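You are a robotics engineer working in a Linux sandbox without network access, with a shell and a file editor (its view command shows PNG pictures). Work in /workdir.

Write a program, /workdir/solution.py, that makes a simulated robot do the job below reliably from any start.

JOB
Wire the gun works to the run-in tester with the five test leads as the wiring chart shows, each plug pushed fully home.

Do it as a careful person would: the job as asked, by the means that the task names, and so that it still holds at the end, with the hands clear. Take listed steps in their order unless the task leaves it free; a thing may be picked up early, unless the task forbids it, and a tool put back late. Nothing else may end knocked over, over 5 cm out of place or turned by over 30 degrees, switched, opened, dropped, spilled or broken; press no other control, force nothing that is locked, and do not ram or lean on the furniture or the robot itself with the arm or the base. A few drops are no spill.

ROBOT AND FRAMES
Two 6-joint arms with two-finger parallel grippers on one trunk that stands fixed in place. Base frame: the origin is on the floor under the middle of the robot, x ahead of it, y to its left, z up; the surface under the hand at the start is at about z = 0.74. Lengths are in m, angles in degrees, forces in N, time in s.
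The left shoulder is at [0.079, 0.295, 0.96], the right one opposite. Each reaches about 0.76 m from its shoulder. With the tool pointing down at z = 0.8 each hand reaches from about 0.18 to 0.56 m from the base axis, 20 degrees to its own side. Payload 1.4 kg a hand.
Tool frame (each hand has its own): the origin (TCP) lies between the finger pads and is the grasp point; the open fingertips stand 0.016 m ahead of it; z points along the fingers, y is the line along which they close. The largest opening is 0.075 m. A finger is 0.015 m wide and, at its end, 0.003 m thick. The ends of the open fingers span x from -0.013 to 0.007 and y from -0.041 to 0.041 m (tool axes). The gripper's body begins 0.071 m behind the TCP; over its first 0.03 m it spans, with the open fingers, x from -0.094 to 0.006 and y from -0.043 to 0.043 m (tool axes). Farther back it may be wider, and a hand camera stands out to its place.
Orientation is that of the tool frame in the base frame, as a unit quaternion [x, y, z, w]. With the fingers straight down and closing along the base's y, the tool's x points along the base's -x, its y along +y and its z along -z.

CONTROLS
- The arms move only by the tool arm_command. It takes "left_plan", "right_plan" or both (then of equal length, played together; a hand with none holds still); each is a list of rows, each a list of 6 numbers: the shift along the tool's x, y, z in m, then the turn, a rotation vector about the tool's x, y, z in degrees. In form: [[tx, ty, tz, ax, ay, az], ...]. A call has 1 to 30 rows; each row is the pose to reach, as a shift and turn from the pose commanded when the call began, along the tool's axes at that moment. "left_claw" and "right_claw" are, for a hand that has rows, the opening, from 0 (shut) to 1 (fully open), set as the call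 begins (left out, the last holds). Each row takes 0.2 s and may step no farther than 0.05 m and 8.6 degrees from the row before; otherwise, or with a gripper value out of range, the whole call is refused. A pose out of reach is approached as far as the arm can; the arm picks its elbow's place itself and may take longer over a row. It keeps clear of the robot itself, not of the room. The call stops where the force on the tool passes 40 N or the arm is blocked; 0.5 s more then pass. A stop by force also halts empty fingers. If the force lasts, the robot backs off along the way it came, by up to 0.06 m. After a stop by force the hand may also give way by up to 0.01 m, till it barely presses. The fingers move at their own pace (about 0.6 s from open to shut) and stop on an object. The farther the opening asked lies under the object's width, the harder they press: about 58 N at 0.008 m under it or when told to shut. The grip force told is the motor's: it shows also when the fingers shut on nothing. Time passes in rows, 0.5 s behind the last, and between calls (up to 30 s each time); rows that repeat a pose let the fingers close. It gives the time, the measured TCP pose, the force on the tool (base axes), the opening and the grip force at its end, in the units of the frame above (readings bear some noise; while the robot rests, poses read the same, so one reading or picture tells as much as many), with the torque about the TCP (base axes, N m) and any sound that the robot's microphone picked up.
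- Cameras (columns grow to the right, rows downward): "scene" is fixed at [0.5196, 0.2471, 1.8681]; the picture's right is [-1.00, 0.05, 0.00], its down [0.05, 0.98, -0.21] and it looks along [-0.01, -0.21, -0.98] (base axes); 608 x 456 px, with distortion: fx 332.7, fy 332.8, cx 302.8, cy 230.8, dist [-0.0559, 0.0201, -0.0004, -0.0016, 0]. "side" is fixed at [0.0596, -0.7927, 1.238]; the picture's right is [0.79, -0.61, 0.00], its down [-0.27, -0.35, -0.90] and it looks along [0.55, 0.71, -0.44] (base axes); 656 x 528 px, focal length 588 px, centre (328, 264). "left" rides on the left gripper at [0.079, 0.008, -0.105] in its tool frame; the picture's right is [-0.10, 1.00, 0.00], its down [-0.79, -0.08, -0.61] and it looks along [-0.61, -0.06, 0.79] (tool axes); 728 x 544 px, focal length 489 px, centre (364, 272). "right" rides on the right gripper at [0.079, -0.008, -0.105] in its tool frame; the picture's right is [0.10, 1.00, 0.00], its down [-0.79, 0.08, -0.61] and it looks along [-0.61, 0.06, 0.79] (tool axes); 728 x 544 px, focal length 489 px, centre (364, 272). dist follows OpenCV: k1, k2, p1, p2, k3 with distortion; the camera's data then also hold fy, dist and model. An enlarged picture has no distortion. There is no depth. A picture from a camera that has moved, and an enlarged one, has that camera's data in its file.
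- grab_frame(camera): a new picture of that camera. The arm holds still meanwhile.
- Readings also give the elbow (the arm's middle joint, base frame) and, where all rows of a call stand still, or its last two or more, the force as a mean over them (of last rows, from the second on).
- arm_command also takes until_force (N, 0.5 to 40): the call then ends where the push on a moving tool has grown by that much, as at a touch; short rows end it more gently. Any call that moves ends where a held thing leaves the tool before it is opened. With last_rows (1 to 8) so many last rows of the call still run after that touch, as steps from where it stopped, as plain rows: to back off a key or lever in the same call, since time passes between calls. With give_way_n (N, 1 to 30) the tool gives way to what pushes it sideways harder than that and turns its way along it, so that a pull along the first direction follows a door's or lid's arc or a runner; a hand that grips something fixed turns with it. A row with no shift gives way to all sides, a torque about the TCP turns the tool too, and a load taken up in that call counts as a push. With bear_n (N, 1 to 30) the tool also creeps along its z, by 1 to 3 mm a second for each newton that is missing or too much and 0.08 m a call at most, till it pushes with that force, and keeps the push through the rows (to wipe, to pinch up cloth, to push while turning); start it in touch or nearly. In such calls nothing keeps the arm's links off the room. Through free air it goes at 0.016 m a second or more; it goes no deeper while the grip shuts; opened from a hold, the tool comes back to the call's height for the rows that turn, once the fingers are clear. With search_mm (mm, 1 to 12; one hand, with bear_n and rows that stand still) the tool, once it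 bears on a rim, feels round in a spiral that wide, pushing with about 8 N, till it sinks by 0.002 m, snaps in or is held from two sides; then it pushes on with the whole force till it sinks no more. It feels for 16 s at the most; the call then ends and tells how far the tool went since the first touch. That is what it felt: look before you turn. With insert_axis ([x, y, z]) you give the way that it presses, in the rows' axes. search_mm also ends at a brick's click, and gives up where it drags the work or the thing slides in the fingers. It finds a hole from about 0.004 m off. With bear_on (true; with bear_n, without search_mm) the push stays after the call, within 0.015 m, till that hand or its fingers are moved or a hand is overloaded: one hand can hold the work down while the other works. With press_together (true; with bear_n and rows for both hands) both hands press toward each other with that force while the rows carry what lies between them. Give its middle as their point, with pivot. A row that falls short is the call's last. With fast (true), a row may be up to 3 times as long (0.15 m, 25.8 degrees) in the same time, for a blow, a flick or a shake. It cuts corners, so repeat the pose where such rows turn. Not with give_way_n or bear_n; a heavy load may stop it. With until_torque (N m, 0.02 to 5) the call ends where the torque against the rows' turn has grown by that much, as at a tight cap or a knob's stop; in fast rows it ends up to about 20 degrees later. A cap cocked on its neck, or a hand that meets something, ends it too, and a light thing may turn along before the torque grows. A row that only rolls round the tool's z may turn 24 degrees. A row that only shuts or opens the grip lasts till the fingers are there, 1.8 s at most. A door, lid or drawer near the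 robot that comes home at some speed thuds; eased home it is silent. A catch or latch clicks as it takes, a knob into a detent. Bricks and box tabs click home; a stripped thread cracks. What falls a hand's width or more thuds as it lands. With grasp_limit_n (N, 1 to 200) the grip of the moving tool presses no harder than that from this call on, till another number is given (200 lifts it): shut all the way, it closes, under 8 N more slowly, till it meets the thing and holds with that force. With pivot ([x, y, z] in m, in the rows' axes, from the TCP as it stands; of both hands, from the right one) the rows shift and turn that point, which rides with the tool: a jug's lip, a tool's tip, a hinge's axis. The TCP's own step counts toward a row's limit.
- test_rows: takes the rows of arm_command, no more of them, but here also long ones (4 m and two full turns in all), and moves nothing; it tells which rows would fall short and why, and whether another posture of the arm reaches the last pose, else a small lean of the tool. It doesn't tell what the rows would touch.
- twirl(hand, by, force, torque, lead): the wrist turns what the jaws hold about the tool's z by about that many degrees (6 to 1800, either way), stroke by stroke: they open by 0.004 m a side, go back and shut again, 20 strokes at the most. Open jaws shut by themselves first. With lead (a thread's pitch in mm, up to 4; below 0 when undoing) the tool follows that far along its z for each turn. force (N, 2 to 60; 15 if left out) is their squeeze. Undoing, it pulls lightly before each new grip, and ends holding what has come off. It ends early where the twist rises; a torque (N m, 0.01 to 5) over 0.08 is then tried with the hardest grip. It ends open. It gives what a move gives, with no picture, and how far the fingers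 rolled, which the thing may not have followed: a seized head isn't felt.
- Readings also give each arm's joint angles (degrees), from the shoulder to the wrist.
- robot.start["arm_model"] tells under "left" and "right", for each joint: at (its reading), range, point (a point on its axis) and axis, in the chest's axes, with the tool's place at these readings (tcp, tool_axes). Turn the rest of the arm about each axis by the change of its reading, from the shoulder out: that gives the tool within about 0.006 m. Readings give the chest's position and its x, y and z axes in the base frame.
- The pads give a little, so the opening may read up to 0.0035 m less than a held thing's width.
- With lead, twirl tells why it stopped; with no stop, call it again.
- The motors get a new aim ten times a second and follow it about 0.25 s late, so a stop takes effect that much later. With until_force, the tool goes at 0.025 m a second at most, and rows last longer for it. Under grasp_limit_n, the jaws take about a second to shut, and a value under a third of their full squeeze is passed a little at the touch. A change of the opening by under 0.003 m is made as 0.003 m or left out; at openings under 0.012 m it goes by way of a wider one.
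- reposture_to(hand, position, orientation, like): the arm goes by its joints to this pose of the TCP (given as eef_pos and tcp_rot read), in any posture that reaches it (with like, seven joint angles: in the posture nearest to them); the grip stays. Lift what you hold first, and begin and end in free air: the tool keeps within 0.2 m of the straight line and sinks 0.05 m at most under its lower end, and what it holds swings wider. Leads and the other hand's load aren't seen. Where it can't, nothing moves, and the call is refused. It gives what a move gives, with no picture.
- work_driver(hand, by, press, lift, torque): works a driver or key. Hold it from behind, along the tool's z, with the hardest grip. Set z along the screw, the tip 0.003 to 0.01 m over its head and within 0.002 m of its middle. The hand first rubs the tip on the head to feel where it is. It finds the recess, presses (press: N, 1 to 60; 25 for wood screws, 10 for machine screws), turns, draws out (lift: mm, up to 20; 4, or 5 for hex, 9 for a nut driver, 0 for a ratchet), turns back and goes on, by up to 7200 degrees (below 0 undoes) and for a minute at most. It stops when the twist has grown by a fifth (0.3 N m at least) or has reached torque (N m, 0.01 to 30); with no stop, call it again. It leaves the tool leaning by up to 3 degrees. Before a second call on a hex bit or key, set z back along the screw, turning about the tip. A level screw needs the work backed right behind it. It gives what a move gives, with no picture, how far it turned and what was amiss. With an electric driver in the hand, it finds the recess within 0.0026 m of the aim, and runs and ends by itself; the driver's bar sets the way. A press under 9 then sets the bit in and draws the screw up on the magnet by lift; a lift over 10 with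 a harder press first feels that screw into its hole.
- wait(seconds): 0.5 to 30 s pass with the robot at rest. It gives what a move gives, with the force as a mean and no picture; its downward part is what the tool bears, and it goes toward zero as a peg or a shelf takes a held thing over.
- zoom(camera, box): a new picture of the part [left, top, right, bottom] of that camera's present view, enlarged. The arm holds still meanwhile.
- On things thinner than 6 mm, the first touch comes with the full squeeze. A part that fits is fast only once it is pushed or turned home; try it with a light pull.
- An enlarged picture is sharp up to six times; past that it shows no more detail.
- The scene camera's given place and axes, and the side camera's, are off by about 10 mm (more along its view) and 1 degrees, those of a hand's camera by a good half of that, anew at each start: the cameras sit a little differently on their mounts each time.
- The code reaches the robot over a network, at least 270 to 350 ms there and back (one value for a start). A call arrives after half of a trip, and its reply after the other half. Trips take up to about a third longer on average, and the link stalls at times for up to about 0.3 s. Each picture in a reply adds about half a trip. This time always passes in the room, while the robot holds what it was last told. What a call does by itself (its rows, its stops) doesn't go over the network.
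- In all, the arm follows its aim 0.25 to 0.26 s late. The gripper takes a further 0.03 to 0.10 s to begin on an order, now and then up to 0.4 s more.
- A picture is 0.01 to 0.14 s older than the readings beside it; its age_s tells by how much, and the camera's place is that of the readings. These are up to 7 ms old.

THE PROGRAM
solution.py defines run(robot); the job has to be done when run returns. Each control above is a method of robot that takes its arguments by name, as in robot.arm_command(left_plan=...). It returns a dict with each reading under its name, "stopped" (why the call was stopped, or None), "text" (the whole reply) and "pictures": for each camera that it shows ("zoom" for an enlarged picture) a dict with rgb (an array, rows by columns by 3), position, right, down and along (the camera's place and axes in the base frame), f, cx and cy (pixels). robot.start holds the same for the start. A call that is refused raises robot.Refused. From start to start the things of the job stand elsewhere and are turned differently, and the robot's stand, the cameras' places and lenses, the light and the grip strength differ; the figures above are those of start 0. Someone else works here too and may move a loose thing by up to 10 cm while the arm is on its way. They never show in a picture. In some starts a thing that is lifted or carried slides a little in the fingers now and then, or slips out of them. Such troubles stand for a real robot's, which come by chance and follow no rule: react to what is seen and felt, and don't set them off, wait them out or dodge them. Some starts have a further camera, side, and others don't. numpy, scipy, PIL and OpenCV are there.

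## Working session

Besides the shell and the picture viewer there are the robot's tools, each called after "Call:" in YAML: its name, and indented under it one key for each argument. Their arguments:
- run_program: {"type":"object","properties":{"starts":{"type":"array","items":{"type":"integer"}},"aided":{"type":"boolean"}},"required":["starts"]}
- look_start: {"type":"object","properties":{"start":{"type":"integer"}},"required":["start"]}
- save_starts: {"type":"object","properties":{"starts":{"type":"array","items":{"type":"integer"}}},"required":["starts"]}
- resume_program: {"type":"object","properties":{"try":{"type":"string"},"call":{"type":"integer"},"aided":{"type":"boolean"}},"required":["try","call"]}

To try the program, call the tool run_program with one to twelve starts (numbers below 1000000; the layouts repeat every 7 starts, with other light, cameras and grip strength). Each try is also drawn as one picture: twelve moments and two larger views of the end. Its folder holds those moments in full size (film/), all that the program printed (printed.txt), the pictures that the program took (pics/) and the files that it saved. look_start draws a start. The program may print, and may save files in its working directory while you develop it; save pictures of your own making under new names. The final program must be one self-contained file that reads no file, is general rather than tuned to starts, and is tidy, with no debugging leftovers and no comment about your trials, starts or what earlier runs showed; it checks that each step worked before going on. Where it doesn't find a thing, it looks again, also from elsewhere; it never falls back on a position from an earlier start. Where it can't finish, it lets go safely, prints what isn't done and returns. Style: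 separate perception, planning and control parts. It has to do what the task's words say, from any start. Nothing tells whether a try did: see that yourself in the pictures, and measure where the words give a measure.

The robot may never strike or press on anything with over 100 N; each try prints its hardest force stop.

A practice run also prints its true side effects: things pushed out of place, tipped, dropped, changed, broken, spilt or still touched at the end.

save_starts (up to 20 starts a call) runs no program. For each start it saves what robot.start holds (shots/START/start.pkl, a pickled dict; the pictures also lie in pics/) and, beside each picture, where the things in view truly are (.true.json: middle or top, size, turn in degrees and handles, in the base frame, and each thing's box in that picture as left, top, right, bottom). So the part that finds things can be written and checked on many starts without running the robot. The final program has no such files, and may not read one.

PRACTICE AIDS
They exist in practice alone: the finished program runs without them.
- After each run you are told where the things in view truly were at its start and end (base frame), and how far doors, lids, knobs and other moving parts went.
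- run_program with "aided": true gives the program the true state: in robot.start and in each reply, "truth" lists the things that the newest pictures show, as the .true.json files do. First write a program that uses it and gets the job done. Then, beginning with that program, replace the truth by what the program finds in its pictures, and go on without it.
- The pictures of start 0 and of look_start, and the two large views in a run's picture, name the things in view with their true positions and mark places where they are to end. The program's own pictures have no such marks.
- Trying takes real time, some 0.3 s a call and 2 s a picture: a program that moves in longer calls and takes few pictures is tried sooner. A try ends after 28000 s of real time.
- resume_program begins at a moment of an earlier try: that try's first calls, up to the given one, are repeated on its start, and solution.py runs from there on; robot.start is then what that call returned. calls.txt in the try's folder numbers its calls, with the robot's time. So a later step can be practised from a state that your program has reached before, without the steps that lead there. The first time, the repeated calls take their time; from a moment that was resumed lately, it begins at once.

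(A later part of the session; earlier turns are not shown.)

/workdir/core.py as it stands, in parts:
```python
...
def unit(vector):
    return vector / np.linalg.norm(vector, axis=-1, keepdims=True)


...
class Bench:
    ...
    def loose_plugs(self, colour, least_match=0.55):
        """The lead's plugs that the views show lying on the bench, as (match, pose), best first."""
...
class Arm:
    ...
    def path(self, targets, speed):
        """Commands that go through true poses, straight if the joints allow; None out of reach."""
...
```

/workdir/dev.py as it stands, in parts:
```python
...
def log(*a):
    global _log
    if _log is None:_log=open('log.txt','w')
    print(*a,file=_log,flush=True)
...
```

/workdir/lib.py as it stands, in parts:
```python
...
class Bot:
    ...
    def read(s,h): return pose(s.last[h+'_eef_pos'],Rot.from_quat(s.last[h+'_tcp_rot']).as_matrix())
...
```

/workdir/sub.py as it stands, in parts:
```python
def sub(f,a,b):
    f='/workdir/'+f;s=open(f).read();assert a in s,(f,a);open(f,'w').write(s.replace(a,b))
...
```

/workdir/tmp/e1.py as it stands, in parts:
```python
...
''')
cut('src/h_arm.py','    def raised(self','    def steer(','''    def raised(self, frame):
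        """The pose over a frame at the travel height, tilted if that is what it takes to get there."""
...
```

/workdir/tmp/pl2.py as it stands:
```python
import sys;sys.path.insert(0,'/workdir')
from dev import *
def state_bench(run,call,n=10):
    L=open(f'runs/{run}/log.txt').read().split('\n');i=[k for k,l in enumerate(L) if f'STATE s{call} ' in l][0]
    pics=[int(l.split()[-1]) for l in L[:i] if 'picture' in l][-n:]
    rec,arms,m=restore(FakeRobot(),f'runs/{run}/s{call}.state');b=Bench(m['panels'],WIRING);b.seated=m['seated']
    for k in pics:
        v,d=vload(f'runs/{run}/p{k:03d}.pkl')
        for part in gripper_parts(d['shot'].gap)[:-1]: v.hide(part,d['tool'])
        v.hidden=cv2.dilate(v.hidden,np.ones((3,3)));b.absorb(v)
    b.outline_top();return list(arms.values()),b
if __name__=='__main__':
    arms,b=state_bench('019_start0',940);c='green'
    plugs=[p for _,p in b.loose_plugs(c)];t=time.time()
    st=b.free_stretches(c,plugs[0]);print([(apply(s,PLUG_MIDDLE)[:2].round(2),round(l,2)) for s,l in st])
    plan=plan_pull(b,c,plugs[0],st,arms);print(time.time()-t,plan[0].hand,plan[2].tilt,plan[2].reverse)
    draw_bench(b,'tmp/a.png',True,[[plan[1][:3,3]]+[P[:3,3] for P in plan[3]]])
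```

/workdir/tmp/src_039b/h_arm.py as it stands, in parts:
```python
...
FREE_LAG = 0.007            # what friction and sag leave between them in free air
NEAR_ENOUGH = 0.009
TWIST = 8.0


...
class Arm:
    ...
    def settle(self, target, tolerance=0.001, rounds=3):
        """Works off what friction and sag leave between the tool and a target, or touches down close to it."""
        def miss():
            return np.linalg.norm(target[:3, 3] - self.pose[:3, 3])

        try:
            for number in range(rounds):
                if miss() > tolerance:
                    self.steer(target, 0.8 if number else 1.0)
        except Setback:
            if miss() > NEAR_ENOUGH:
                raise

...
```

```bash
cd /workdir; python - <<'EOF'
from sub import *
f='src/h_arm.py'
sub(f,'''NEAR_ENOUGH = 0.009
''','''NEAR_ENOUGH = 0.009
TOUCH_FORCE = 10.0
''')
sub(f,'''                if miss() > tolerance:
''','''                if miss() > tolerance and self.force[2] < TOUCH_FORCE:
''')
EOF
./build.sh; cat src/a_geometry.py src/b_panels.py
```

```text
"""Wires the gun works to the run-in tester with the five test leads."""

from contextlib import contextmanager, suppress
from functools import cached_property
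from itertools import chain, product, takewhile

import cv2
import numpy as np
from scipy import ndimage
from scipy.optimize import least_squares, linear_sum_assignment
from scipy.spatial.transform import Rotation

# =============================================================================
# Geometry
# =============================================================================

X, Y, Z = np.eye(3)
TOOL_DOWN = np.diag([-1.0, 1.0, -1.0])


def pose(position=(0, 0, 0), rotation=np.eye(3)):
    result = np.eye(4)
    result[:3, :3] = rotation
    result[:3, 3] = position
    return result


def inverse(frame):
    return pose(-frame[:3, :3].T @ frame[:3, 3], frame[:3, :3].T)


def apply(frame, points):
    return np.asarray(points, float) @ frame[:3, :3].T + frame[:3, 3]


def shifted(frame, offset):
    """The frame moved by an offset given in base axes."""
    return pose(frame[:3, 3] + offset, frame[:3, :3])


def turn(vector):
    return cv2.Rodrigues(np.asarray(vector, float))[0]


def turn_vector(rotation):
    return Rotation.from_matrix(rotation).as_rotvec()


def small_pose(values):
    """A pose from a shift and a rotation vector."""
    return pose(values[:3], turn(values[3:6]))


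def pose_error(frame, reference):
    """Shift and rotation vector, in base axes, from the reference to the frame."""
    return np.r_[frame[:3, 3] - reference[:3, 3],
                 turn_vector(frame[:3, :3] @ reference[:3, :3].T)]


def yawed(degrees):
    return turn(np.radians(degrees) * Z)


def rolled(frame, degrees):
    """The frame turned about its own x axis."""
    return frame @ pose(rotation=turn(np.radians(degrees) * X))


def pitched(frame, degrees, about=(0, 0, 0)):
    """The frame with its x axis tipped down, about a point given in it."""
    return frame @ pose(about, turn(np.radians(degrees) * Y)) @ pose(np.negative(about))


def pitch_of(direction):
    return np.degrees(np.arcsin(-direction[2]))


def yaw_of(direction):
    return np.degrees(np.arctan2(direction[1], direction[0]))


def level(frame):
    """The frame with only its turn about the vertical left."""
    return pose(frame[:3, 3], yawed(yaw_of(frame[:, 0])))


def wrap(degrees):
    return (degrees + 180.0) % 360.0 - 180.0


def unit(vector):
    return vector / np.linalg.norm(vector, axis=-1, keepdims=True)


def box_corners(low, high):
    """A box's corners, indexed by their side along x, y and z."""
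    return np.stack(np.meshgrid(*zip(low, high), indexing="ij"), -1)


def lattice(corners, counts):
    """Points spread evenly through the solid that eight corners span."""
    shares = [np.linspace([1.0, 0.0], [0.0, 1.0], count) for count in counts]
    return np.einsum("ai,bj,ck,ijkx->abcx", *shares, corners).reshape(-1, 3)


def box_distance(points, frame, low, high):
    """How far points lie outside a box; negative inside it."""
    local = apply(inverse(frame), points)
    beyond = np.maximum(np.subtract(low, local), local - high)
    return np.linalg.norm(np.maximum(beyond, 0), axis=-1) + np.minimum(beyond.max(-1), 0)


def tool_rotation(heading, tilt=0.0, lean=0.0):
    """The camera faces the heading, the fingers tilt toward it and lean about it."""
    return Rotation.from_euler("ZXY", [heading, lean, -tilt], degrees=True).as_matrix() @ TOOL_DOWN


def tool_angles(rotation):
    heading, lean, pitch = Rotation.from_matrix(rotation @ TOOL_DOWN).as_euler("ZXY", degrees=True)
    return np.array([heading, -pitch, lean])


def line(start, end, speed):
    """Poses for rows along a straight line that eases in and out."""
    angles = tool_angles(start[:3, :3])
    swing = tool_angles(end[:3, :3]) - angles
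    shift = end[:3, 3] - start[:3, 3]
    rows = max(np.linalg.norm(shift) / (0.2 * speed), np.abs(swing).sum() / 8.0)
    pace = np.ones(int(np.ceil(rows)) + 1)
    pace[[0, -1]] = 0.5
    return [pose(start[:3, 3] + share * shift, tool_rotation(*(angles + share * swing)))
            for share in np.cumsum(pace) / pace.sum()]


def leg_of(frames, frame):
    """The number of the leg, of a path through these frames, that a frame lies nearest to."""
    corners = np.array([corner[:3, 3] for corner in frames])
    to_corners = np.linalg.norm(corners - frame[:3, 3], axis=1)
    return int(np.argmin(to_corners[:-1] + to_corners[1:] - np.linalg.norm(np.diff(corners, axis=0), axis=1)))


# A finger's sections: z, front x and thickness.
FINGER_SECTIONS = ((0.015, -0.007, 0.003), (-0.009, -0.030, 0.008), (-0.031, -0.050, 0.016),
                   (-0.041, -0.062, 0.021), (-0.055, -0.094, 0.027), (-0.08, -0.094, 0.033))
HAND_BOXES = (((-0.094, -0.047, -0.101), (0.012, 0.047, -0.062)),           # body, wrist, camera
              ((-0.075, -0.035, -0.180), (0.012, 0.035, -0.101)),
              ((0.010, -0.026, -0.130), (0.100, 0.026, -0.095)))


def gripper_parts(gap):
    """The hand's convex parts as points in the tool's frame, its camera last."""
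    parts = []
    for side in (-1, 1):
        for sections in zip(FINGER_SECTIONS, FINGER_SECTIONS[1:]):
            corners = [[[(x, side * (gap / 2 + y), z) for y in (0, thickness)] for x in (front, 0.006)]
                       for z, front, thickness in sections]
            parts.append(lattice(np.array(corners), (4, 6, 2)))
    return parts + [lattice(box_corners(*box), (6, 6, 4)) for box in HAND_BOXES]


class Kinematics:
    """One arm's joints, from the robot's own arm model."""

    def __init__(self, model, chest):
        self.used = [i for i, axis in enumerate(model["axis"]) if np.linalg.norm(axis) > 0.5]
        self.home = np.array(model["at"])[self.used]
        self.limits = np.array(model["range"])[self.used]
        self.axes = unit(np.array(model["axis"])[self.used]) @ chest[:3, :3].T
        self.points = apply(chest, np.array(model["point"])[self.used])
        tool_axes = Rotation.from_matrix(np.array(model["tool_axes"]).T).as_matrix()
        self.tool = chest @ pose(model["tcp"], tool_axes)

    def chain(self, joints):
        """The tool's pose with every joint's axis and a point on it."""
        frame, axes, points = np.eye(4), [], []
        for axis, point, angle in zip(self.axes, self.points, np.radians(joints - self.home)):
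            axes.append(frame[:3, :3] @ axis)
            points.append(apply(frame, point))
            rotation = turn(axis * angle)
            frame = frame @ pose(point - rotation @ point, rotation)
        return frame @ self.tool, np.array(axes), np.array(points)

    def jacobian(self, joints, point=(0, 0, 0)):
        """Shift and turn, per radian of each joint, of a point given in the tool's frame."""
        tool, axes, points = self.chain(joints)
        return np.c_[np.cross(axes, apply(tool, point) - points), axes].T

    def bearing(self, points):
        """The direction, in degrees, in which points lie from the shoulder."""
        return yaw_of((np.asarray(points)[..., :2] - self.points[0, :2]).T)

    def swung_up(self, frame, height):
        """The pose that lifting the whole arm about its shoulder to a height makes of a frame."""
        shoulder = np.r_[self.points[0, :2], self.points[1, 2]]
        reach = frame[:3, 3] - shoulder
        angle = np.arcsin((height - shoulder[2]) / np.linalg.norm(reach)) - np.arcsin(unit(reach)[2])
        return pose(shoulder, turn(max(angle, 0.0) * unit(np.cross(reach, Z)))) @ pose(reach, frame[:3, :3])

    def solve(self, target, seed=None):
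        """Joint angles for a pose, whatever their limits, or None out of reach."""
        joints = np.array([self.bearing(target[:3, 3]), 30, 90, 50, 90, 0] if seed is None else seed)
        weights = np.array([1, 1, 1, 0.2, 0.2, 0.2])
        for _ in range(30):
            tool, axes, points = self.chain(joints)
            error = pose_error(target, tool) * weights
            if np.linalg.norm(error) < 1e-4:
                joints[5] = wrap(joints[5])
                return joints
            jacobian = np.c_[np.cross(axes, tool[:3, 3] - points), axes].T * weights[:, None]
            change = np.linalg.solve(jacobian.T @ jacobian + 1e-5 * np.eye(6), jacobian.T @ error)
            joints = joints + np.degrees(change * min(1.0, 0.5 / np.abs(change).max()))
            joints[2] = max(joints[2], 20.0)
        return None

    def room(self, joints):
        """Degrees left to the nearest joint limit or to a stretched elbow."""
        if joints is None:
            return -90.0
        to_limits = np.minimum(joints - self.limits[:, 0], self.limits[:, 1] - joints)
        return min(to_limits.min(), joints[2] - 35.0)

    def reaches(self, target, margin=4.0):
        return self.room(self.solve(target)) > margin

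    def follows(self, frames, joints, least_room):
        """Whether the arm can go through these poses, starting from these joint angles."""
        for frame in frames:
            joints = self.solve(frame, joints)
            if self.room(joints) < least_room:
                return False
        return True

    def sweep(self, start, end):
        """Poses for rows that turn all joints evenly from one set of angles to another."""
        count = int(np.abs(end - start).sum() / 7.0) + 2
        return [self.chain(start + (end - start) * share)[0] for share in np.arange(1, count + 1) / count]


# =============================================================================
# Perception: pictures
# =============================================================================


class View:
    """A colour-balanced picture with the pose of its camera."""

    def __init__(self, picture, camera, balance):
        self.rgb = picture["rgb"].astype(np.float32) * np.float32(balance)
        self.focal = picture["f"]
        self.centre = np.array([picture["cx"], picture["cy"]])
        self.camera = camera
        self.hidden = np.zeros(self.rgb.shape[:2], np.uint8)

    @cached_property
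    def hsv(self):
        return cv2.cvtColor(cv2.GaussianBlur(self.rgb, (0, 0), 0.8) / 255, cv2.COLOR_RGB2HSV)

    @cached_property
    def tones(self):
        """The picture smoothed, on a scale that gives dark and bright edges a like weight."""
        return cv2.GaussianBlur(np.sqrt(self.rgb), (0, 0), max(0.7, self.focal / 1300))

    def hide(self, points, frame):
        """Marks the part of the picture that a convex body covers."""
        ahead = apply(inverse(self.camera) @ frame, points)[:, 2] > 0.015
        if ahead.sum() > 2:
            paint_hull(self.hidden, self.project(points[ahead], frame))

    def scale(self, point):
        """Pixels per metre at a point."""
        return self.focal / np.linalg.norm(point - self.camera[:3, 3])

    def project(self, points, frame=np.eye(4)):
        """Pixels of points that are given in a frame."""
        local = apply(inverse(self.camera) @ frame, points)
        return self.centre + self.focal * local[..., :2] / np.maximum(local[..., 2:], 1e-3)

    def ray(self, pixels):
        flat = (np.asarray(pixels, float) - self.centre) / self.focal
        return np.concatenate([flat, np.ones_like(flat[..., :1])], -1) @ self.camera[:3, :3].T

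    def on_level(self, pixels, height):
        """Where the pixels' rays come down to a height; far away where they do not."""
        rays = self.ray(pixels)
        return self.camera[:3, 3] + rays * (height - self.camera[2, 3]) / np.minimum(rays[..., 2:], -1e-3)


def sample(image, pixels):
    """Interpolated values at a grid of pixels, NaN outside the picture."""
    where = np.clip(pixels - 0.5, -10, 10000).astype(np.float32)
    return cv2.remap(image, where[..., 0], where[..., 1], cv2.INTER_LINEAR,
                     borderMode=cv2.BORDER_CONSTANT, borderValue=(np.nan,) * 3)


def paint_hull(image, pixels):
    corners = np.rint((np.clip(pixels, -30000, 30000) - 0.5) * 16).astype(np.int32)
    cv2.fillConvexPoly(image, cv2.convexHull(corners), 1, shift=4)


def colour_balance(rgb):
    """Channel gains that make the bench top grey."""
    pixels = rgb[::4, ::4].reshape(-1, 3).astype(float)
    pixels = pixels[(pixels.min(1) > 60) & (pixels.max(1) < 235)]
    pixels = pixels[np.ptp(pixels, axis=1) < 0.25 * pixels.max(1)]
    return 1.0 / np.median(pixels / pixels.mean(1, keepdims=True), axis=0)


def strongest_rise(profiles, steps):
    """Where each profile rises most steeply, favouring its middle; NaN where it does not."""
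    slope = ndimage.gaussian_filter1d(np.nan_to_num(np.gradient(profiles, axis=1)), 1.0, axis=1,
                                      mode="nearest")
    before, here, after = slope[:, :-2], slope[:, 1:-1], slope[:, 2:]
    peaks = np.where((here > before) & (here >= after), here, 0.0)
    best = np.argmax(peaks * np.exp(-0.5 * (steps[1:-1] / steps[-1]) ** 2), axis=1)
    before, here, after, peak = (a[np.arange(len(best)), best] for a in (before, here, after, peaks))
    fraction = 0.5 * (before - after) / np.minimum(before - 2 * here + after, -1e-9)
    return np.where(peak > 0, steps[best + 1] + fraction * (steps[1] - steps[0]), np.nan)


def find_fingertips(view):
    """Pixels of the two open fingers' far corners, the picture's left one first."""
    grey = cv2.GaussianBlur(view.rgb.max(2), (0, 0), 0.8)
    bench = np.median(grey[: len(grey) // 3])
    dark = cv2.morphologyEx((grey < 0.62 * bench).astype(np.uint8), cv2.MORPH_OPEN, np.ones((3, 3)))
    tips = []
    for columns in (slice(0, int(view.centre[0])), slice(int(view.centre[0]), None)):
        _, parts, stats, _ = cv2.connectedComponentsWithStats(dark[:, columns])
        if len(stats) < 2:
            return None
        rows, cols = np.nonzero(parts == 1 + np.argmax(stats[1:, cv2.CC_STAT_AREA]))
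        top = rows < rows.min() + 4
        tips.append([cols[top].mean() + columns.start + 0.5, rows.min() + 0.5])
    return np.array(tips)


# =============================================================================
# Perception: the two socket panels
# A panel's frame: origin at its middle socket, x into it, y to the left, z up.
# =============================================================================

NOMINAL_BENCH_Z = 0.74
SOCKET_PITCH = 0.044
SOCKET_HEIGHT = 0.036
RING_INNER, RING_OUTER = 0.00621, 0.00943
LABEL_HALF_WIDTH, LABEL_HALF_HEIGHT, LABEL_RISE = 0.02009, 0.00563, 0.0199
PANEL_TOP = 0.03418
TOP_LABEL_HALF_WIDTH, TOP_LABEL_FRONT, TOP_LABEL_BACK = 0.02057, 0.00504, 0.02024
SOCKET_OFFSETS = SOCKET_PITCH * np.arange(2, -3, -1)
PAINT_BLUENESS = {"tester": 0.42, "gun works": -0.85}


def panel_edges():
    """Points on the printed edges: place, way to the paint, face normal, and ring or label."""
    edges = []
    for y in SOCKET_OFFSETS:
        for angle in np.arange(16) * np.pi / 8:
            way = np.cos(angle) * Y + np.sin(angle) * Z
            edges += [(y * Y + RING_OUTER * way, way, -X, True),
                      (y * Y + RING_INNER * way, -way, -X, True)]
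        top_middle = (TOP_LABEL_FRONT + TOP_LABEL_BACK) / 2 * X + PANEL_TOP * Z
        labels = [(LABEL_RISE * Z, LABEL_HALF_WIDTH, LABEL_HALF_HEIGHT, Z, -X),
                  (top_middle, TOP_LABEL_HALF_WIDTH, (TOP_LABEL_BACK - TOP_LABEL_FRONT) / 2, X, Z)]
        for middle, half_width, half_height, up, normal in labels:
            middle = middle + y * Y
            for side in (-1, 1):
                edges += [(middle + t * half_width * Y + side * half_height * up, side * up, normal, False)
                          for t in np.linspace(-0.87, 0.87, 9)]
                edges += [(middle + side * half_width * Y + t * half_height * up, side * Y, normal, False)
                          for t in (-0.6, 0.0, 0.6)]
    return [np.array(column) for column in zip(*edges)]


PANEL_EDGES = panel_edges()


def paint_map(view, kind):
    """About 1 where the picture has that panel's paint, 0 where it is grey."""
    rgb = cv2.GaussianBlur(view.rgb, (0, 0), 0.7)
    blueness = (rgb[..., 2] - rgb[..., 0]) / (rgb.mean(2) + 15)
    return np.clip(blueness / PAINT_BLUENESS[kind], -0.2, 1.3)


def ring_response(paint, size):
    """How much each place in a paint map of millimetre cells looks like a socket of so many times its size."""
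    radius = np.hypot(*np.mgrid[-16:17, -16:17]) * 0.001 / size
    printed = ((radius > RING_INNER) & (radius < RING_OUTER)) | (radius < 0.0028)
    painted = ~printed & (radius < 0.0125)
    contrast = cv2.filter2D(paint, -1, np.float32(painted / painted.sum() - printed / printed.sum()))
    return contrast * (cv2.filter2D(np.float32(paint > 0.4), -1, np.float32(painted / painted.sum())) > 0.8)


def search_panel(view, kind, guess, span=0.1):
    """A rough pose from the row of rings, looked for within a span to either side of a guess."""
    y, z = np.meshgrid(np.arange(span + 0.13, -span - 0.13, -0.001), np.arange(0.07, -0.07, -0.001))
    grid = np.stack([0 * y, y, z], -1)
    paint = np.nan_to_num(sample(paint_map(view, kind), view.project(grid, guess)))
    response = np.max([ring_response(paint, size) for size in (0.78, 0.88, 1.0, 1.13, 1.28)], axis=0)
    near = np.clip(ndimage.maximum_filter(response, 9), 0, 0.35)
    best = (0.0, None)
    for pitch, slope in product(SOCKET_PITCH * 1000 * np.arange(0.72, 1.4, 0.03), np.arange(-0.21, 0.22, 0.03)):
        steps = np.rint(np.outer(np.arange(-2, 3), [pitch * slope, pitch])).astype(int)
        total = sum(np.roll(near, -step, (0, 1)) for step in steps) * (np.abs(y) <= span)
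        if total.max() > best[0]:
            best = (total.max(), np.unravel_index(total.argmax(), total.shape) + steps)
    model, seen = [], []
    for offset, (row, column) in zip(SOCKET_OFFSETS, best[1] if best[0] else []):
        window = np.s_[max(row - 6, 0):row + 7, max(column - 6, 0):column + 7]
        if response[window].size and response[window].max() > 0.15:
            model.append(offset * Y)
            seen.append(grid[window].reshape(-1, 3)[response[window].argmax()])
    if len(model) < len(SOCKET_OFFSETS) - 1:
        return None
    pixels = view.project(seen, guess)

    def residuals(change):
        return np.r_[(view.project(model, guess @ small_pose(change)) - pixels).ravel(), change[3:] / 0.04]

    return guess @ small_pose(least_squares(residuals, np.zeros(6), x_scale=0.01).x)


def fit_panel(view, kind, guess, shift_doubt=0.02, turn_doubt=0.1):
    """The pose that lays rings and labels on the picture, and how many edge points agree."""
    points, ways, normals, on_ring = PANEL_EDGES
    paint = paint_map(view, kind)
    smooth = cv2.GaussianBlur(view.rgb, (0, 0), 0.7)
    brightest, grey = smooth.max(2), smooth.mean(2)
    facing = (unit(apply(inverse(guess), view.camera[:3, 3]) - points) * normals).sum(1) > 0.25
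    pixel = 0.5 * view.focal / 490
    doubt = np.repeat([shift_doubt, turn_doubt], 3)
    change = np.zeros(6)
    for reach in (0.003, 0.002, 0.0012, 0.001):
        panel = guess @ small_pose(change)
        steps = np.linspace(-reach, reach, 25)
        lines = view.project(points[:, None] + steps[:, None] * ways[:, None], panel)
        if reach > 0.0015:
            profiles = sample(paint, lines)
        else:
            profiles = np.where(on_ring[:, None], sample(brightest, lines), -sample(grey, lines))
        found = points + np.nan_to_num(rise := strongest_rise(profiles, steps))[:, None] * ways
        sides = view.project(found[:, None] + np.array([[-0.001], [0.0013]]) * ways[:, None], panel)
        (inside, outside), (light_inside, light_outside) = sample(paint, sides).T, sample(grey, sides).T
        good = facing & np.isfinite(rise) & (outside > 0.35) & (outside - inside > 0.15)
        good &= on_ring | (light_inside > 1.15 * light_outside)
        if good.sum() < 15:
            return guess, 0
        pixels = view.project(found[good], panel)
        along = view.project((found + 0.001 * np.cross(normals, ways))[good], panel) - pixels
        across = unit(along[:, ::-1] * [-1, 1])

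        def misses(values):
            seen = view.project(points[good], guess @ small_pose(values))
            return ((seen - pixels) * across).sum(1) / pixel

        change = robust_fit(misses, change, doubt, 3.0 if reach > 0.0015 else 1.0)
    return guess @ small_pose(change), int((np.abs(misses(change)) < 1.5).sum())


def bare_ends(view, kind, panel):
    """How many of a panel's two outer sockets would lie where the view shows no paint."""
    circle = 0.012 * np.array([[0, np.cos(angle), np.sin(angle)] for angle in np.arange(12) * np.pi / 6])
    points = SOCKET_OFFSETS[[0, -1], None, None] * Y + circle
    return ((sample(paint_map(view, kind), view.project(points, panel)) < 0.3).mean(1) > 0.4).sum()


def sight_panel(view, kind, guess):
    """The panel's pose where it shows clearly near a guess, else None.

    The sockets look alike, so the pose has to fit clearly better than those a socket to either side.
    """
    rough = search_panel(view, kind, guess)
    if rough is None:
        return None
    rough, _ = fit_panel(view, kind, rough)
    fits = [fit_panel(view, kind, rough @ pose(step * SOCKET_PITCH * Y)) for step in (-1, 0, 1)]
    scores = [agreeing - 60 * bare_ends(view, kind, panel) for panel, agreeing in fits]
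    panel, agreeing = fits[np.argmax(scores)]
    return panel if agreeing > 230 and max(scores) > np.median(scores) + 40 else None


def locate_panel(view, kind):
    """The panel's pose without a guess, from the foot of a large patch of its paint."""
    paint = cv2.morphologyEx(np.uint8(paint_map(view, kind) > 0.55), cv2.MORPH_OPEN, np.ones((7, 7)))
    _, parts, stats, _ = cv2.connectedComponentsWithStats(paint)
    for part in 1 + np.argsort(-stats[1:, cv2.CC_STAT_AREA])[:3]:
        ground = view.on_level(np.argwhere(parts == part)[:, ::-1], NOMINAL_BENCH_Z)
        foot = ground[ground[:, 0] < np.percentile(ground[:, 0], 2) + 0.025]
        guess = pose([foot[:, 0].min(), np.median(foot[:, 1]), NOMINAL_BENCH_Z + SOCKET_HEIGHT])
        panel = sight_panel(view, kind, guess) if np.linalg.norm(guess[:2, 3]) < 0.9 else None
        if panel is not None:
            return panel
    return None


def robust_fit(misses, values, doubt, tolerance, rounds=4):
    """Gauss-Newton steps that discount outliers and keep each value within its doubt of zero."""
    for _ in range(rounds):
        now = misses(values)
        slopes = np.array([misses(values + 1e-3 * d * e) - now
                           for d, e in zip(doubt, np.eye(len(values)))]).T / 1e-3
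        weights = 1.0 / (1.0 + (now / tolerance) ** 2)
        normal = slopes.T @ (weights[:, None] * slopes) + np.eye(len(values))
        values = values - doubt * np.linalg.solve(normal, slopes.T @ (weights * now) + values / doubt)
    return values
```

```bash
cd /workdir; cat src/c_plugs.py src/d_calib.py src/f_chart.py src/i_survey.py
```

```text
# =============================================================================
# Perception: leads and plugs
# A plug's frame: origin in the middle of the body's front face, x along the pin.
# =============================================================================

LEAD_COLOURS = {            # hue, hue tolerance, least saturation
    "brown": (20.0, 8.0, 0.28),
    "blue": (-136.0, 9.0, 0.40),
    "green": (132.0, 16.0, 0.26),
    "red": (1.5, 8.0, 0.38),
    "yellow": (44.0, 11.0, 0.38),
}
LEAD_LENGTH = 0.53
PLUG_RADIUS = 0.007
PIN_LENGTH = 0.014
BODY_LENGTH = 0.0332
TAIL_END = 0.047
PLUG_MIDDLE = -0.014 * X
OUTLINE_POINTS = 90


def tube(sections, squareness):
    """Vertices of a body along x, from (x, half width) sections."""
    angles = (np.arange(24) + 0.5) * np.pi / 12
    ring = np.c_[0 * angles, np.cos(angles), np.sin(angles)]
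    ring /= ((np.abs(ring) ** squareness).sum(1) ** (1 / squareness))[:, None]
    return np.concatenate([x * X + half_width * ring for x, half_width in sections])


PLUG_BODY = tube([(0.0, 0.00613), (-0.0012, 0.00715), (-0.0289, 0.00715), (-BODY_LENGTH, 0.0049)], 3.7)
PLUG_TAIL = tube([(-BODY_LENGTH, 0.0027), (-TAIL_END, 0.0017)], 2.0)


def lead_mask(view, colour):
    """Where the picture has a lead's colour."""
    centre, tolerance, least = LEAD_COLOURS[colour]
    hue, saturation, value = view.hsv.transpose(2, 0, 1)
    return (np.abs(wrap(hue - centre)) < tolerance) & (saturation > least) & (value > 0.11)


def plug_outline(view, plug):
    """Points of the body on its outline in the picture, with the outward normals there."""
    pixels = view.project(PLUG_BODY, plug)
    corners = cv2.convexHull(pixels.astype(np.float32), returnPoints=False).ravel()
    following = np.roll(corners, -1)
    sides = pixels[following] - pixels[corners]
    ends = np.cumsum(np.linalg.norm(sides, axis=1))
    places = (np.arange(OUTLINE_POINTS) + 0.5) * ends[-1] / OUTLINE_POINTS
    side = np.searchsorted(ends, places)
    left = ((ends[side] - places) / np.linalg.norm(sides[side], axis=1))[:, None]
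    points = PLUG_BODY[corners[side]] * left + PLUG_BODY[following[side]] * (1 - left)
    return points, unit(sides[side][:, ::-1] * [1, -1])


def plug_evidence(view, colour):
    """1 where the picture has the lead's colour, 0 where it may be covered, -1 elsewhere."""
    others = np.any([lead_mask(view, other) for other in LEAD_COLOURS if other != colour], axis=0)
    return np.float32(np.where(others | (view.hidden > 0), 0, np.where(lead_mask(view, colour), 1, -1)))


def plug_match(view, evidence, plug):
    """How well a plug at this pose explains the evidence, 1 at best."""
    body, tail = view.project(PLUG_BODY, plug), view.project(PLUG_TAIL, plug)
    margin = 0.0035 * view.scale(plug[:3, 3])
    both = np.r_[body, tail]
    low = np.maximum(np.floor(both.min(0) - margin), 0).astype(int)
    high = np.maximum(np.ceil(both.max(0) + margin), 0).astype(int)
    patch = evidence[low[1]:high[1], low[0]:high[0]]
    if not patch.size:
        return 0.0
    inside = np.zeros(patch.shape, np.uint8)
    paint_hull(inside, body - low)
    paint_hull(inside, tail - low)
    around = (cv2.distanceTransform(1 - inside, cv2.DIST_L2, 3) < margin) & (inside == 0)
    area = sum(cv2.contourArea(cv2.convexHull(np.float32(part))) for part in (body, tail))
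    return (patch[inside > 0].sum() - 0.8 * (patch[around] > 0).sum()) / area


def plug_edges(view, colour, plug, reach):
    """Outline points paired with the edges of the lead's colour found within a reach of them."""
    points, normals = plug_outline(view, plug)
    scale = view.scale(plug[:3, 3])
    steps = np.linspace(-reach, reach, 41) * scale
    pixels = view.project(points, plug)
    profiles = sample(view.tones, pixels[:, None] + steps[:, None] * normals[:, None])
    slopes = np.linalg.norm(np.nan_to_num(np.gradient(profiles, axis=1)), axis=2)
    rise = strongest_rise(np.cumsum(slopes, axis=1) - slopes / 2, steps)
    found = pixels + np.nan_to_num(rise)[:, None] * normals
    sides = found[:, None] + max(0.0005 * scale, 1.8) * np.array([[-1], [1]]) * normals[:, None]
    inside, outside = np.nan_to_num(sample(view.tones, sides)).transpose(1, 0, 2)
    hue, saturation, _ = cv2.cvtColor(inside[None] ** 2 / 255, cv2.COLOR_RGB2HSV)[0].T
    good = np.isfinite(rise) & (np.linalg.norm(inside - outside, axis=1) > 1.0)
    good &= (np.abs(wrap(hue - LEAD_COLOURS[colour][0])) < LEAD_COLOURS[colour][1] + 6) & (saturation > 0.15)
    good &= sample(np.float32(view.hidden), sides).max(1) < 0.5
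    return points[good], found[good], normals[good], max(0.00015 * scale, 0.5)


def fit_plug(views, colour, guess, doubt, reaches=(0.003, 0.0018, 0.001)):
    """The pose that lays the plug's outline on the views, and the share of it that agrees."""
    change = np.zeros(6)
    for reach in reaches:
        plug = guess @ small_pose(change)
        edges = [plug_edges(view, colour, plug, reach) for view in views]

        def misses(values):
            moved = guess @ small_pose(values)
            return np.concatenate([((view.project(points, moved) - found) * normals).sum(1) / error
                                   for view, (points, found, normals, error) in zip(views, edges)])

        if sum(len(points) for points, *_ in edges) < 8:
            return guess, 0.0
        change = robust_fit(misses, change, np.array(doubt), 1.5)
    return guess @ small_pose(change), (np.abs(misses(change)) < 2.0).sum() / (OUTLINE_POINTS * len(views))


def plug_gap(view, colour, socket):
    """How far a plug stands out from a socket; None where the view shows no plug there."""
    evidence, fits = plug_evidence(view, colour), []
    for roll in range(-45, 45, 15):
        plugs = [rolled(socket @ pose(-gap * X), roll) for gap in np.arange(0, 0.012, 0.002)]
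        rough = max(plugs, key=lambda plug: plug_match(view, evidence, plug))
        fits.append(fit_plug([view], colour, rough, (0.003, 0.0003, 0.0003, 0.2, 0.02, 0.02)))
    plug, share = max(fits, key=lambda fit: fit[1])
    note("gap", 0, round(share, 2), round(plug_match(view, evidence, plug), 2), pose_error(inverse(socket) @ plug, np.eye(4)))
    return -(inverse(socket) @ plug)[0, 3] if share > 0.3 and plug_match(view, evidence, plug) > 0.2 else None


def find_plugs(view, colour, places, pitches=(0,)):
    """The plugs of one lead that lie on a level grid of places in this view, as (match, pose)."""
    evidence = plug_evidence(view, colour)
    top_view = np.nan_to_num(sample(np.maximum(evidence, 0), view.project(places)))
    top_view *= np.linalg.norm(places - view.camera[:3, 3], axis=-1) < 0.55
    blobs = cv2.GaussianBlur(top_view, (0, 0), 2.5) - cv2.GaussianBlur(top_view, (0, 0), 9)
    peaks = np.argwhere((blobs == ndimage.maximum_filter(blobs, 11)) & (blobs > 0.28))
    plugs = []
    for (row, column), pitch in product(sorted(peaks, key=lambda peak: -blobs[tuple(peak)])[:5], pitches):
        def lying(yaw, slide):
            return pitched(pose(places[row, column], yawed(yaw)) @ pose(slide * X - PLUG_MIDDLE), pitch)

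        def match(plug):
            return plug_match(view, evidence, plug)

        axis = max(range(0, 360, 12), key=lambda yaw: match(lying(yaw, 0.0)))
        for yaw in (axis, axis + 180):
            rough = max((lying(yaw, slide) for slide in np.arange(-0.009 - 0.0005 * pitch, 0.01, 0.003)), key=match)
            plug, _ = fit_plug([view], colour, rough, (0.005, 0.005, 0.0001, 0.002, 0.002, 0.2))
            plugs.append((match(plug), plug))
    return plugs


def distinct_plugs(plugs, least_match):
    """The best match at each place, best first."""
    distinct = []
    for match, plug in sorted(plugs, key=lambda fit: -fit[0]):
        middle = apply(plug, PLUG_MIDDLE)
        if match > least_match and all(np.linalg.norm(middle - apply(other, PLUG_MIDDLE)) > 0.014
                                       for _, other in distinct):
            distinct.append((match, plug))
    return distinct


def lead_stretch(points, near, height):
    """Where points of a lead form a single strand near a place, a pose that grips take it by."""
    nearest = points[np.argmin(np.linalg.norm(points - near, axis=1))]
    strand = points[np.linalg.norm(points - nearest, axis=1) < 0.018]
    if len(strand) < 12 or np.linalg.norm(nearest - near) > 0.02:
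        return None
    spreads, axes = np.linalg.eigh(np.cov(strand.T))
    if spreads[0] > 0.0022 ** 2 or spreads[1] < 0.008 ** 2:
        return None
    return pose([*strand.mean(0), height + PLUG_RADIUS - 0.002], yawed(yaw_of(axes[:, 1]))) @ pose(-PLUG_MIDDLE)

# =============================================================================
# Perception: where the hands and their cameras truly are
# =============================================================================

HANDS = ("left", "right")
FULL_OPENING = 0.075
JOINT_STIFFNESS = np.array([80.0, 75.0, 65.0, 10.5, 10.0, 9.0])         # N m per radian
FINGERTIP = np.array([0.0065, 0.0015, 0.014])       # its far corner, with the fingers shut


def reported_camera(picture):
    axes = np.c_[picture["right"], picture["down"], picture["along"]]
    return pose(picture["position"], Rotation.from_matrix(axes).as_matrix())


class HandModel:
    """The difference between an arm's readings and the truth: joint offsets, sag, camera mount."""

    SAG = np.radians([0.035, 0.035, 0.09, 0.5, 0.4, 0.2])       # per N m of load
    PLAY = np.radians([0.1, 0.0, 0.0, 0.15, 0.12, 0.05])
    DOUBT = np.r_[np.radians([0.4, 0.4, 0.4, 1.2, 1.2, 1.2]),
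                  np.radians([0.001, 0.02, 0.04, 0.25, 0.25, 0.2]),
                  0.006, 0.006, 0.008, np.radians([0.6, 0.6, 0.6])]

    def __init__(self, kinematics, nominal_mount):
        self.kinematics = kinematics
        self.nominal_mount = nominal_mount
        self.values = np.zeros(len(self.DOUBT))

    @property
    def mount(self):
        return self.nominal_mount @ small_pose(self.values[12:])

    def correction(self, joints, swing=0.0):
        """Takes a read pose to the true one, given the way that the first joint last turned."""
        tool, axes, points = self.kinematics.chain(joints)
        weights = [((points[1] + points[2]) / 2, 13, 2), ((points[2] + points[3]) / 2, 10, 3),
                   (points[3], 4, 3), (points[4], 4, 4), (apply(tool, [-0.035, 0, -0.11]), 8, 6)]
        torque = np.zeros(6)
        for centre, newtons, carriers in weights:
            lever = (centre - points)[:carriers]
            torque[:carriers] += newtons * (axes[:carriers, 1] * lever[:, 0] - axes[:carriers, 0] * lever[:, 1])
        slack = np.r_[-swing, np.tanh(torque[1:] / 0.1)]
        change = self.values[:6] + (self.SAG + self.values[6:12]) * torque + self.PLAY * slack
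        return self.kinematics.chain(joints + np.degrees(change))[0] @ inverse(tool)

    def camera(self, shot):
        """The true pose of the camera for a shot."""
        read = reported_camera(shot.picture)
        return self.correction(shot.joints, shot.swing) @ read @ small_pose(self.values[12:])


class Shot:
    """A hand camera's picture with the arm's state at that time."""

    def __init__(self, arm, picture):
        self.picture, self.hand, self.gap = picture, arm.hand, arm.gap
        self.joints, self.swing = arm.joints, arm.swing


def calibrate(models, panels, sightings, fingertips):
    """Adjusts both hand models and both panels' poses to all that the cameras saw of them."""
    kinds, size = list(panels), len(HandModel.DOUBT)
    doubt = np.r_[np.tile(HandModel.DOUBT, 2), np.tile([0.05, 0.05, 0.05, 0.2], len(kinds))]
    upright = {kind: level(panel) for kind, panel in panels.items()}

    def adopt(values):
        for i, hand in enumerate(HANDS):
            models[hand].values = values[i * size:(i + 1) * size]
        for kind, (x, y, z, yaw) in zip(kinds, values[2 * size:].reshape(-1, 4)):
            panels[kind] = upright[kind] @ small_pose([x, y, z, 0, 0, yaw])

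    def misses(values):
        adopt(values)
        result = [pose_error(models[shot.hand].camera(shot) @ seen, panels[kind])
                  / np.repeat([0.0005, np.radians(0.17)], 3) for shot, kind, seen in sightings]
        for shot, pixels in fingertips:
            corners = (FINGERTIP + shot.gap / 2 * Y) * [[1, -1, 1], [1, 1, 1]]
            view = View(dict(shot.picture, rgb=np.zeros(3)), models[shot.hand].mount, 1.0)
            result.append((view.project(corners) - pixels).ravel() / 1.0)
        return np.concatenate(result)

    values = np.r_[models["left"].values, models["right"].values, np.zeros(4 * len(kinds))]
    for tolerance in (30.0, 5.0, 2.0):
        values = robust_fit(misses, values, doubt, tolerance, rounds=2)
    adopt(values)



# =============================================================================
# Perception: the wiring chart
# Each row has a socket's name, two bars in a lead's colour, and a socket's name.
# The names are compared, as pictures, with the labels on the panels.
# =============================================================================

NAME_SPANS = {"tester": (-2.71, -1.41), "gun works": (1.52, 2.83)}      # with the bars' middles at -1 and 1
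NAME_HALF_HEIGHT = 0.3      # in rows
PATCH_SHAPE = (52, 200)
WORD_SIZE = (96, 20)


def word_picture(patch):
    """The print on a light patch, cut out and normalised; None where part of it is missing."""
    ink = np.clip(1 - patch / np.percentile(patch, 85), 0, 1)
    if np.isnan(patch).any() or np.percentile(ink, 97) < 0.15:
        return None
    dark = ink > 0.55 * np.percentile(ink, 97)
    rows, columns = np.flatnonzero(dark.mean(1) > 0.08), np.flatnonzero(dark.mean(0) > 0.05)
    if len(rows) < 10 or len(columns) < 10:
        return None
    word = cv2.resize(ink[rows[0]:rows[-1] + 1, columns[0]:columns[-1] + 1], WORD_SIZE, interpolation=cv2.INTER_AREA)
    word = cv2.GaussianBlur(word, (0, 0), 1.2)
    return unit((word - word.mean()).ravel())


def read_labels(sightings):
    """Pictures of a panel's five labels, from (view, the panel's pose in it) pairs."""
    y, z = np.meshgrid(np.linspace(0.95, -0.95, PATCH_SHAPE[1]) * LABEL_HALF_WIDTH,
                       np.linspace(0.85, -0.85, PATCH_SHAPE[0]) * LABEL_HALF_HEIGHT + LABEL_RISE)
    labels = []
    for offset in SOCKET_OFFSETS:
        grid = np.stack([0 * y, y + offset, z], -1)
        patches = [sample(view.rgb.mean(2), view.project(grid, panel)) for view, panel in sightings]
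        patches = [patch / np.percentile(patch, 85) for patch in patches if not np.isnan(patch).any()]
        label = word_picture(np.median(patches, axis=0)) if patches else None
        labels.append(np.zeros(np.prod(WORD_SIZE)) if label is None else label)
    return np.array(labels)


def find_bars(view, colour):
    """The middles of a colour's two bars in the picture, the tester's first; None unless both show."""
    paper = np.float32((view.hsv[..., 1] < 0.26) & (view.hsv[..., 2] > 0.2) & (view.hidden == 0))
    solid = cv2.morphologyEx(np.uint8(lead_mask(view, colour)), cv2.MORPH_OPEN, np.ones((3, 3)))
    bars = []
    for outline in cv2.findContours(solid, cv2.RETR_EXTERNAL, cv2.CHAIN_APPROX_NONE)[0]:
        middle, sides, angle = cv2.minAreaRect(outline)
        along, across = yawed(angle + 90 * (sides[1] > sides[0]))[:2, :2].T
        beside = (middle + np.outer(np.linspace(-0.4, 0.4, 9), max(sides) * along)[:, None]
                  + np.outer([-1, 1], (min(sides) / 2 + 4) * across))
        if max(sides) > max(15, 2.5 * min(sides)) and np.nan_to_num(sample(paper, beside)).mean() > 0.8:
            bars.append((np.add(middle, 0.5), max(sides), along))
    pairs = [(first, second) for first, length, along in bars for second, other, _ in bars
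             if first[0] > second[0] and 0.65 < length / other < 1.55
             and 0.9 < np.linalg.norm(first - second) / (length + other) < 2.2
             and abs(unit(first - second) @ along) > 0.98]
    return pairs[0] if len(pairs) == 1 else None


def read_rows(view):
    """Pictures of the names that a view of the chart shows whole, by (colour, panel)."""
    bars = {colour: pair for colour in LEAD_COLOURS if (pair := find_bars(view, colour))}
    ordered = sorted(bars, key=lambda colour: -np.mean(bars[colour], axis=0)[1])
    for colours in filter(lambda colours: len(colours) > 3, (ordered, ordered[1:], ordered[:-1])):
        seen = np.array([bars[colour] for colour in colours])
        drawn = np.dstack(np.meshgrid([-1.0, 1.0], np.arange(len(colours))))
        sheet = cv2.findHomography(drawn.reshape(-1, 2), seen.reshape(-1, 2))[0]
        if sheet is not None and np.abs(cv2.perspectiveTransform(drawn, sheet) - seen).max() < 1.0:
            break
    else:
        return {}
    grey, names = np.where(view.hidden > 0, np.nan, view.rgb.mean(2)), {}
    for colour, kind in product(ordered, NAME_SPANS):
        row = ordered.index(colour) - ordered.index(colours[0])
        grid = np.dstack(np.meshgrid(np.linspace(*NAME_SPANS[kind], PATCH_SHAPE[1]),
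                                     np.linspace(-1, 1, PATCH_SHAPE[0]) * NAME_HALF_HEIGHT + row))
        names[colour, kind] = word_picture(sample(grey, cv2.perspectiveTransform(grid, sheet)))
    return {end: name for end, name in names.items() if name is not None}


def match_names(readings, labels):
    """For each lead and panel the socket's number, or None while the readings leave a doubt.

    Each socket takes one plug, so one unclear name on a panel follows from the other four.
    """
    wiring = {colour: {} for colour in LEAD_COLOURS}
    for kind, pictures in labels.items():
        likeness = np.array([np.max([pictures @ names[colour, kind] for names in readings if (colour, kind) in names]
                                    or [np.zeros(len(pictures))], axis=0) for colour in LEAD_COLOURS])
        rows, numbers = linear_sum_assignment(likeness, maximize=True)
        clear = likeness[rows, numbers] > np.maximum(np.sort(likeness, axis=1)[:, -2] + 0.15, 0.7)
        note("names", kind, likeness[rows, numbers].round(2))
        if clear.sum() < len(clear) - 1:
            return None
        for colour, number in zip(LEAD_COLOURS, numbers):
            wiring[colour][kind] = int(number)
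    return wiring

# =============================================================================
# Control: getting to know the bench
# =============================================================================

OWN_PANEL = {"left": "tester", "right": "gun works"}
OWN_VIEWS = ((0, 25, 0, 0.22), (0, 5, 0, 0.25), (50, 20, 0, 0.26), (50, 35, -20, 0.26), (0, 38, -20, 0.25),
             (-30, 30, 25, 0.27), (-65, 35, 0, 0.30), (-55, 15, 0, 0.27))
ACROSS_VIEWS = ((-45, 25, -5, 0.29), (-25, 30, -15, 0.26), (0, 30, -35, 0.25), (15, 10, -30, 0.27))
LEAST_SIGHTINGS = 7
CHART_MIDDLE = np.array([0.24, 0.03, 0.125])        # from between the panels
CHART_VIEWS = ((-5, 0.46, 0, 0), (-5, 0.46, 0, -0.05), (-5, 0.46, 0, 0.05), (-20, 0.42, 0.04, 0),
               (0, 0.40, -0.05, -0.03), (-10, 0.36, 0.05, 0.03))       # heading, distance, aside, rise


class Unfinished(Exception):
    """A step that cannot be carried through."""


def park(arm):
    arm.travel(arm.parked)


def discover_panel(arm, kind):
    for x, y in ((0.40, 0.13), (0.33, 0.13), (0.40, 0.0), (0.40, 0.26), (0.40, -0.1), (0.30, 0.0)):
        arm.move(pose([x, arm.side * y, 0.93], tool_rotation(0, 25)), opening=FULL_OPENING)
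        shot = arm.shoot()
        arm.balance = colour_balance(shot.picture["rgb"])
        panel = locate_panel(arm.view(shot), kind)
        if panel is not None:
            return level(panel)
    raise Unfinished(f"the {kind} was not found")


def tour_panels(arm, panels, farther):
    """Pictures of both panels from many postures, each with the panel that it is meant to show."""
    shots = []
    for kind in sorted(panels, key=lambda kind: kind != OWN_PANEL[arm.hand]):
        for heading, tilt, lean, distance in OWN_VIEWS if kind == OWN_PANEL[arm.hand] else ACROSS_VIEWS:
            rotation = panels[kind][:3, :3] @ tool_rotation(arm.side * heading, tilt, arm.side * lean)
            target = arm.viewpoint(panels[kind][:3, 3], rotation, distance + farther, row=130)
            if arm.path([target], 0.22):
                arm.move(target)
                shots.append((arm.shoot(), kind))
    park(arm)
    return shots


def study_panels(arm, panels):
    """The panels as the arm's camera saw them in its pictures, and where these show the fingertips."""
    shots, sightings = [], []
    for farther in (0.0, 0.04, 0.02):
        latest = tour_panels(arm, panels, farther)
        shots += [shot for shot, _ in latest]
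        arm.balance = np.median([colour_balance(shot.picture["rgb"]) for shot in shots], axis=0)
        for shot, kind in latest:
            view = arm.view(shot)
            panel = sight_panel(view, kind, panels[kind])
            if panel is not None:
                sightings.append((shot, kind, inverse(view.camera) @ panel))
        fingers = np.percentile([shot.picture["rgb"] for shot in shots], 85, axis=0)
        fingertips = find_fingertips(View(dict(shots[0].picture, rgb=fingers), np.eye(4), 1.0))
        if len(sightings) >= LEAST_SIGHTINGS and fingertips is not None:
            return sightings, (shots[0], fingertips)
    raise Unfinished(f"the {arm.hand} camera could not be set against the panels")


def survey(arms):
    """Finds both panels and their labels, and learns from them how each arm's readings are off."""
    panels, sightings, fingertips, labels = {}, [], [], {}
    park(arms["left"])
    for hand in ("right", "left"):
        panels[OWN_PANEL[hand]] = discover_panel(arms[hand], OWN_PANEL[hand])
        if hand == "right":
            park(arms[hand])
    for hand in HANDS:
        seen, tips = study_panels(arms[hand], panels)
        sightings += seen
        fingertips.append(tips)
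    calibrate({hand: arm.model for hand, arm in arms.items()}, panels, sightings, fingertips)
    for kind, panel in panels.items():
        views = [(arms[shot.hand].view(shot), seen) for shot, shown, seen in sightings if shown == kind]
        labels[kind] = read_labels([(view, view.camera @ seen) for view, seen in views
                                    if np.linalg.norm(pose_error(view.camera @ seen, panel)[:3]) < SOCKET_PITCH / 3])
    return panels, labels


def read_chart(arms, panels, labels):
    """Looks at the chart from one place after another until it is clear which lead goes where."""
    middle = np.mean([panel[:3, 3] for panel in panels.values()], axis=0) + CHART_MIDDLE
    readings = []
    for arm in arms.values():
        for heading, distance, aside, rise in CHART_VIEWS:
            target = arm.viewpoint(middle + [0, aside, rise], tool_rotation(arm.side * heading, 58), distance, 125)
            if arm.path([target], 0.22):
                arm.move(target, opening=FULL_OPENING)
                readings.append(read_rows(arm.look()))
                if wiring := match_names(readings, labels):
                    park(arm)
                    return wiring
        park(arm)
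    raise Unfinished("the wiring chart could not be read")


SCAN_POSES = ((0.26, 0.42, 0.94, 0, -10, 0.075), (0.37, 0.48, 0.97, 0, 0, 0.0),     # x, y, z, heading,
              (0.45, 0.40, 0.96, 0, 8, 0.075), (0.38, 0.16, 0.97, 0, 0, 0.0),       # tilt, opening
              (0.28, 0.10, 0.94, 0, -10, 0.075))
SEARCH_POSES = ((0.40, 0.03, 0.89, -15, 12, 0.075), (0.41, 0.19, 0.89, 15, 12, 0.075),
                (0.50, 0.30, 0.92, -40, 0, 0.075), (0.33, 0.30, 0.90, -60, -10, 0.075))


def scan(arm, bench, poses):
    """Looks over the arm's half of the bench from these poses."""
    for x, y, z, heading, tilt, opening in poses:
        target = pose([x, arm.side * y, z], tool_rotation(arm.side * heading, tilt))
        if arm.kinematics.reaches(target):
            arm.travel(target, opening=opening)
            bench.absorb(arm.look())
    if poses is SCAN_POSES:
        bench.outline_top()
    bench.scanned.add((arm.hand, poses))
```

```bash
cd /workdir; cat > tmp/t14.py <<'EOF'
import sys,glob;sys.path.insert(0,'/workdir/tmp')
from pl2 import *
part=int(sys.argv[1])
for f in sorted(glob.glob('runs/03[89]_*/log.txt'))[part::2]:
    run=f.split('/')[1];L=open(f).read().split('\n');seen=set()
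    steps=[(i,l) for i,l in enumerate(L) if l.startswith('STEP')]
    for n,(i,l) in enumerate(steps):
        c=l.split()[2]
        if c in seen: continue
        seen.add(c)
        if not l.startswith('STEP drag'): continue
        call=int(L[i-1].split()[-1]);arms,b=state_bench(run,call)
        p=np.array(re.search(r'\[([^\]]*)\]',l)[1].split(),float);e=np.array(re.search(r'-> \[([^\]]*)\]',l)[1].split(),float)
        plugs=[q for _,q in b.loose_plugs(c)]
        if len(plugs)<2: continue
        tw=max(plugs,key=lambda q:np.linalg.norm(q[:2,3]-p));d=tw[:2,3]-p
        later=[(l2.split()[1][:4]) for _,l2 in steps[n+1:] if l2.split()[2]==c]
        trouble=sum(c in x for x in L if x.startswith('PRINT Left'))
        nxt=[l2 for _,l2 in steps[n+1:] if l2.split()[2]==c];k=[j for j,x in enumerate(nxt) if 'plug_in' in x]
        t2=re.search(r'\[([^\]]*)\]',nxt[k[0]+1])[1].split() if k and k[0]+1<len(nxt) else [0,0]
        print(run[-3:],call,c,p.round(2),'->',e.round(2),'twin',tw[:2,3].round(2),'SWEEP' if d@unit(e-p)>0 else 'away ',round(d@unit(e-p),2),'then',np.array(t2,float).round(2),''.join(x[0] if x!='plug' else 'I' for x in later),'LATER'*trouble,flush=True)
EOF
export OMP_NUM_THREADS=1; (timeout 570 python tmp/t14.py 0 > tmp/o0.txt & timeout 570 python tmp/t14.py 1 > tmp/o1.txt; wait); cat tmp/o0.txt tmp/o1.txt | sed -E 's/ +/ /g;s/\[ /[/g;s/ \]/]/g;s/0\././g' | sort -k1,1n -k2,2n > tmp/o.txt; grep SWEEP tmp/o.txt; grep -c away tmp/o.txt; grep away tmp/o.txt | awk '{print $NF}' | sort | uniq -c | sort -rn
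```

```text
114 369 red [.35 -.12] -> [.27 -.52] twin [.53 -.57] SWEEP .41 then [.23 -.28] ppIpdI 
116 362 green [.39 .39] -> [.39 .54] twin [.41 .44] SWEEP .04 then [.35 .44] II 
117 271 brown [.39 -.35] -> [.39 -.12] twin [.4 -.3] SWEEP .05 then [.35 -.28] dddIdI 
117 464 green [.41 .29] -> [.47 .48] twin [.46 .4] SWEEP .12 then [.38 .5] II 
118 405 green [.39 .36] -> [.35 .14] twin [.42 .32] SWEEP .04 then [.36 .21] IpI 
120 472 red [.38 -.46] -> [.41 -.22] twin [.41 -.42] SWEEP .04 then [.47 -.29] II 
121 498 red [.35 -.12] -> [.27 -.52] twin [.53 -.57] SWEEP .41 then [. .] p 
123 365 green [.39 .39] -> [.39 .54] twin [.41 .44] SWEEP .04 then [.36 .46] II 
124 224 brown [.39 -.34] -> [.39 -.12] twin [.41 -.3] SWEEP .05 then [.37 -.3] dIdI 
126 674 yellow [.45 .47] -> [.31 .22] twin [.46 .43] SWEEP .03 then [.42 .28] II 
127 394 red [.38 -.46] -> [.41 -.22] twin [.41 -.42] SWEEP .04 then [.47 -.29] II 
130 371 green [.39 .39] -> [.39 .54] twin [.41 .44] SWEEP .04 then [.36 .44] II 
131 223 brown [.39 -.35] -> [.39 -.12] twin [.41 -.3] SWEEP .05 then [.35 -.28] ddIdI 
132 562 green [.39 .36] -> [.33 .16] twin [.42 .32] SWEEP .03 then [.33 .14] IpdII LATER
133 312 green [.45 .32] -> [.35 .06] twin [.44 .29] SWEEP .03 then [.49 .32] dIp LATERLATERLATERLATERLATERLATER
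81
     24 IdI
     14 dII
     12 II
     11 dIdI
      4 dIddI
      3 IdddI
      2 ddIpI
      2 ddII
      2 IpI
      1 ppddII
      1 dddpIpI
      1 LATERLATERLATERLATERLATERLATER
      1 LATER
      1 IppppI
      1 IddI
      1 III
```

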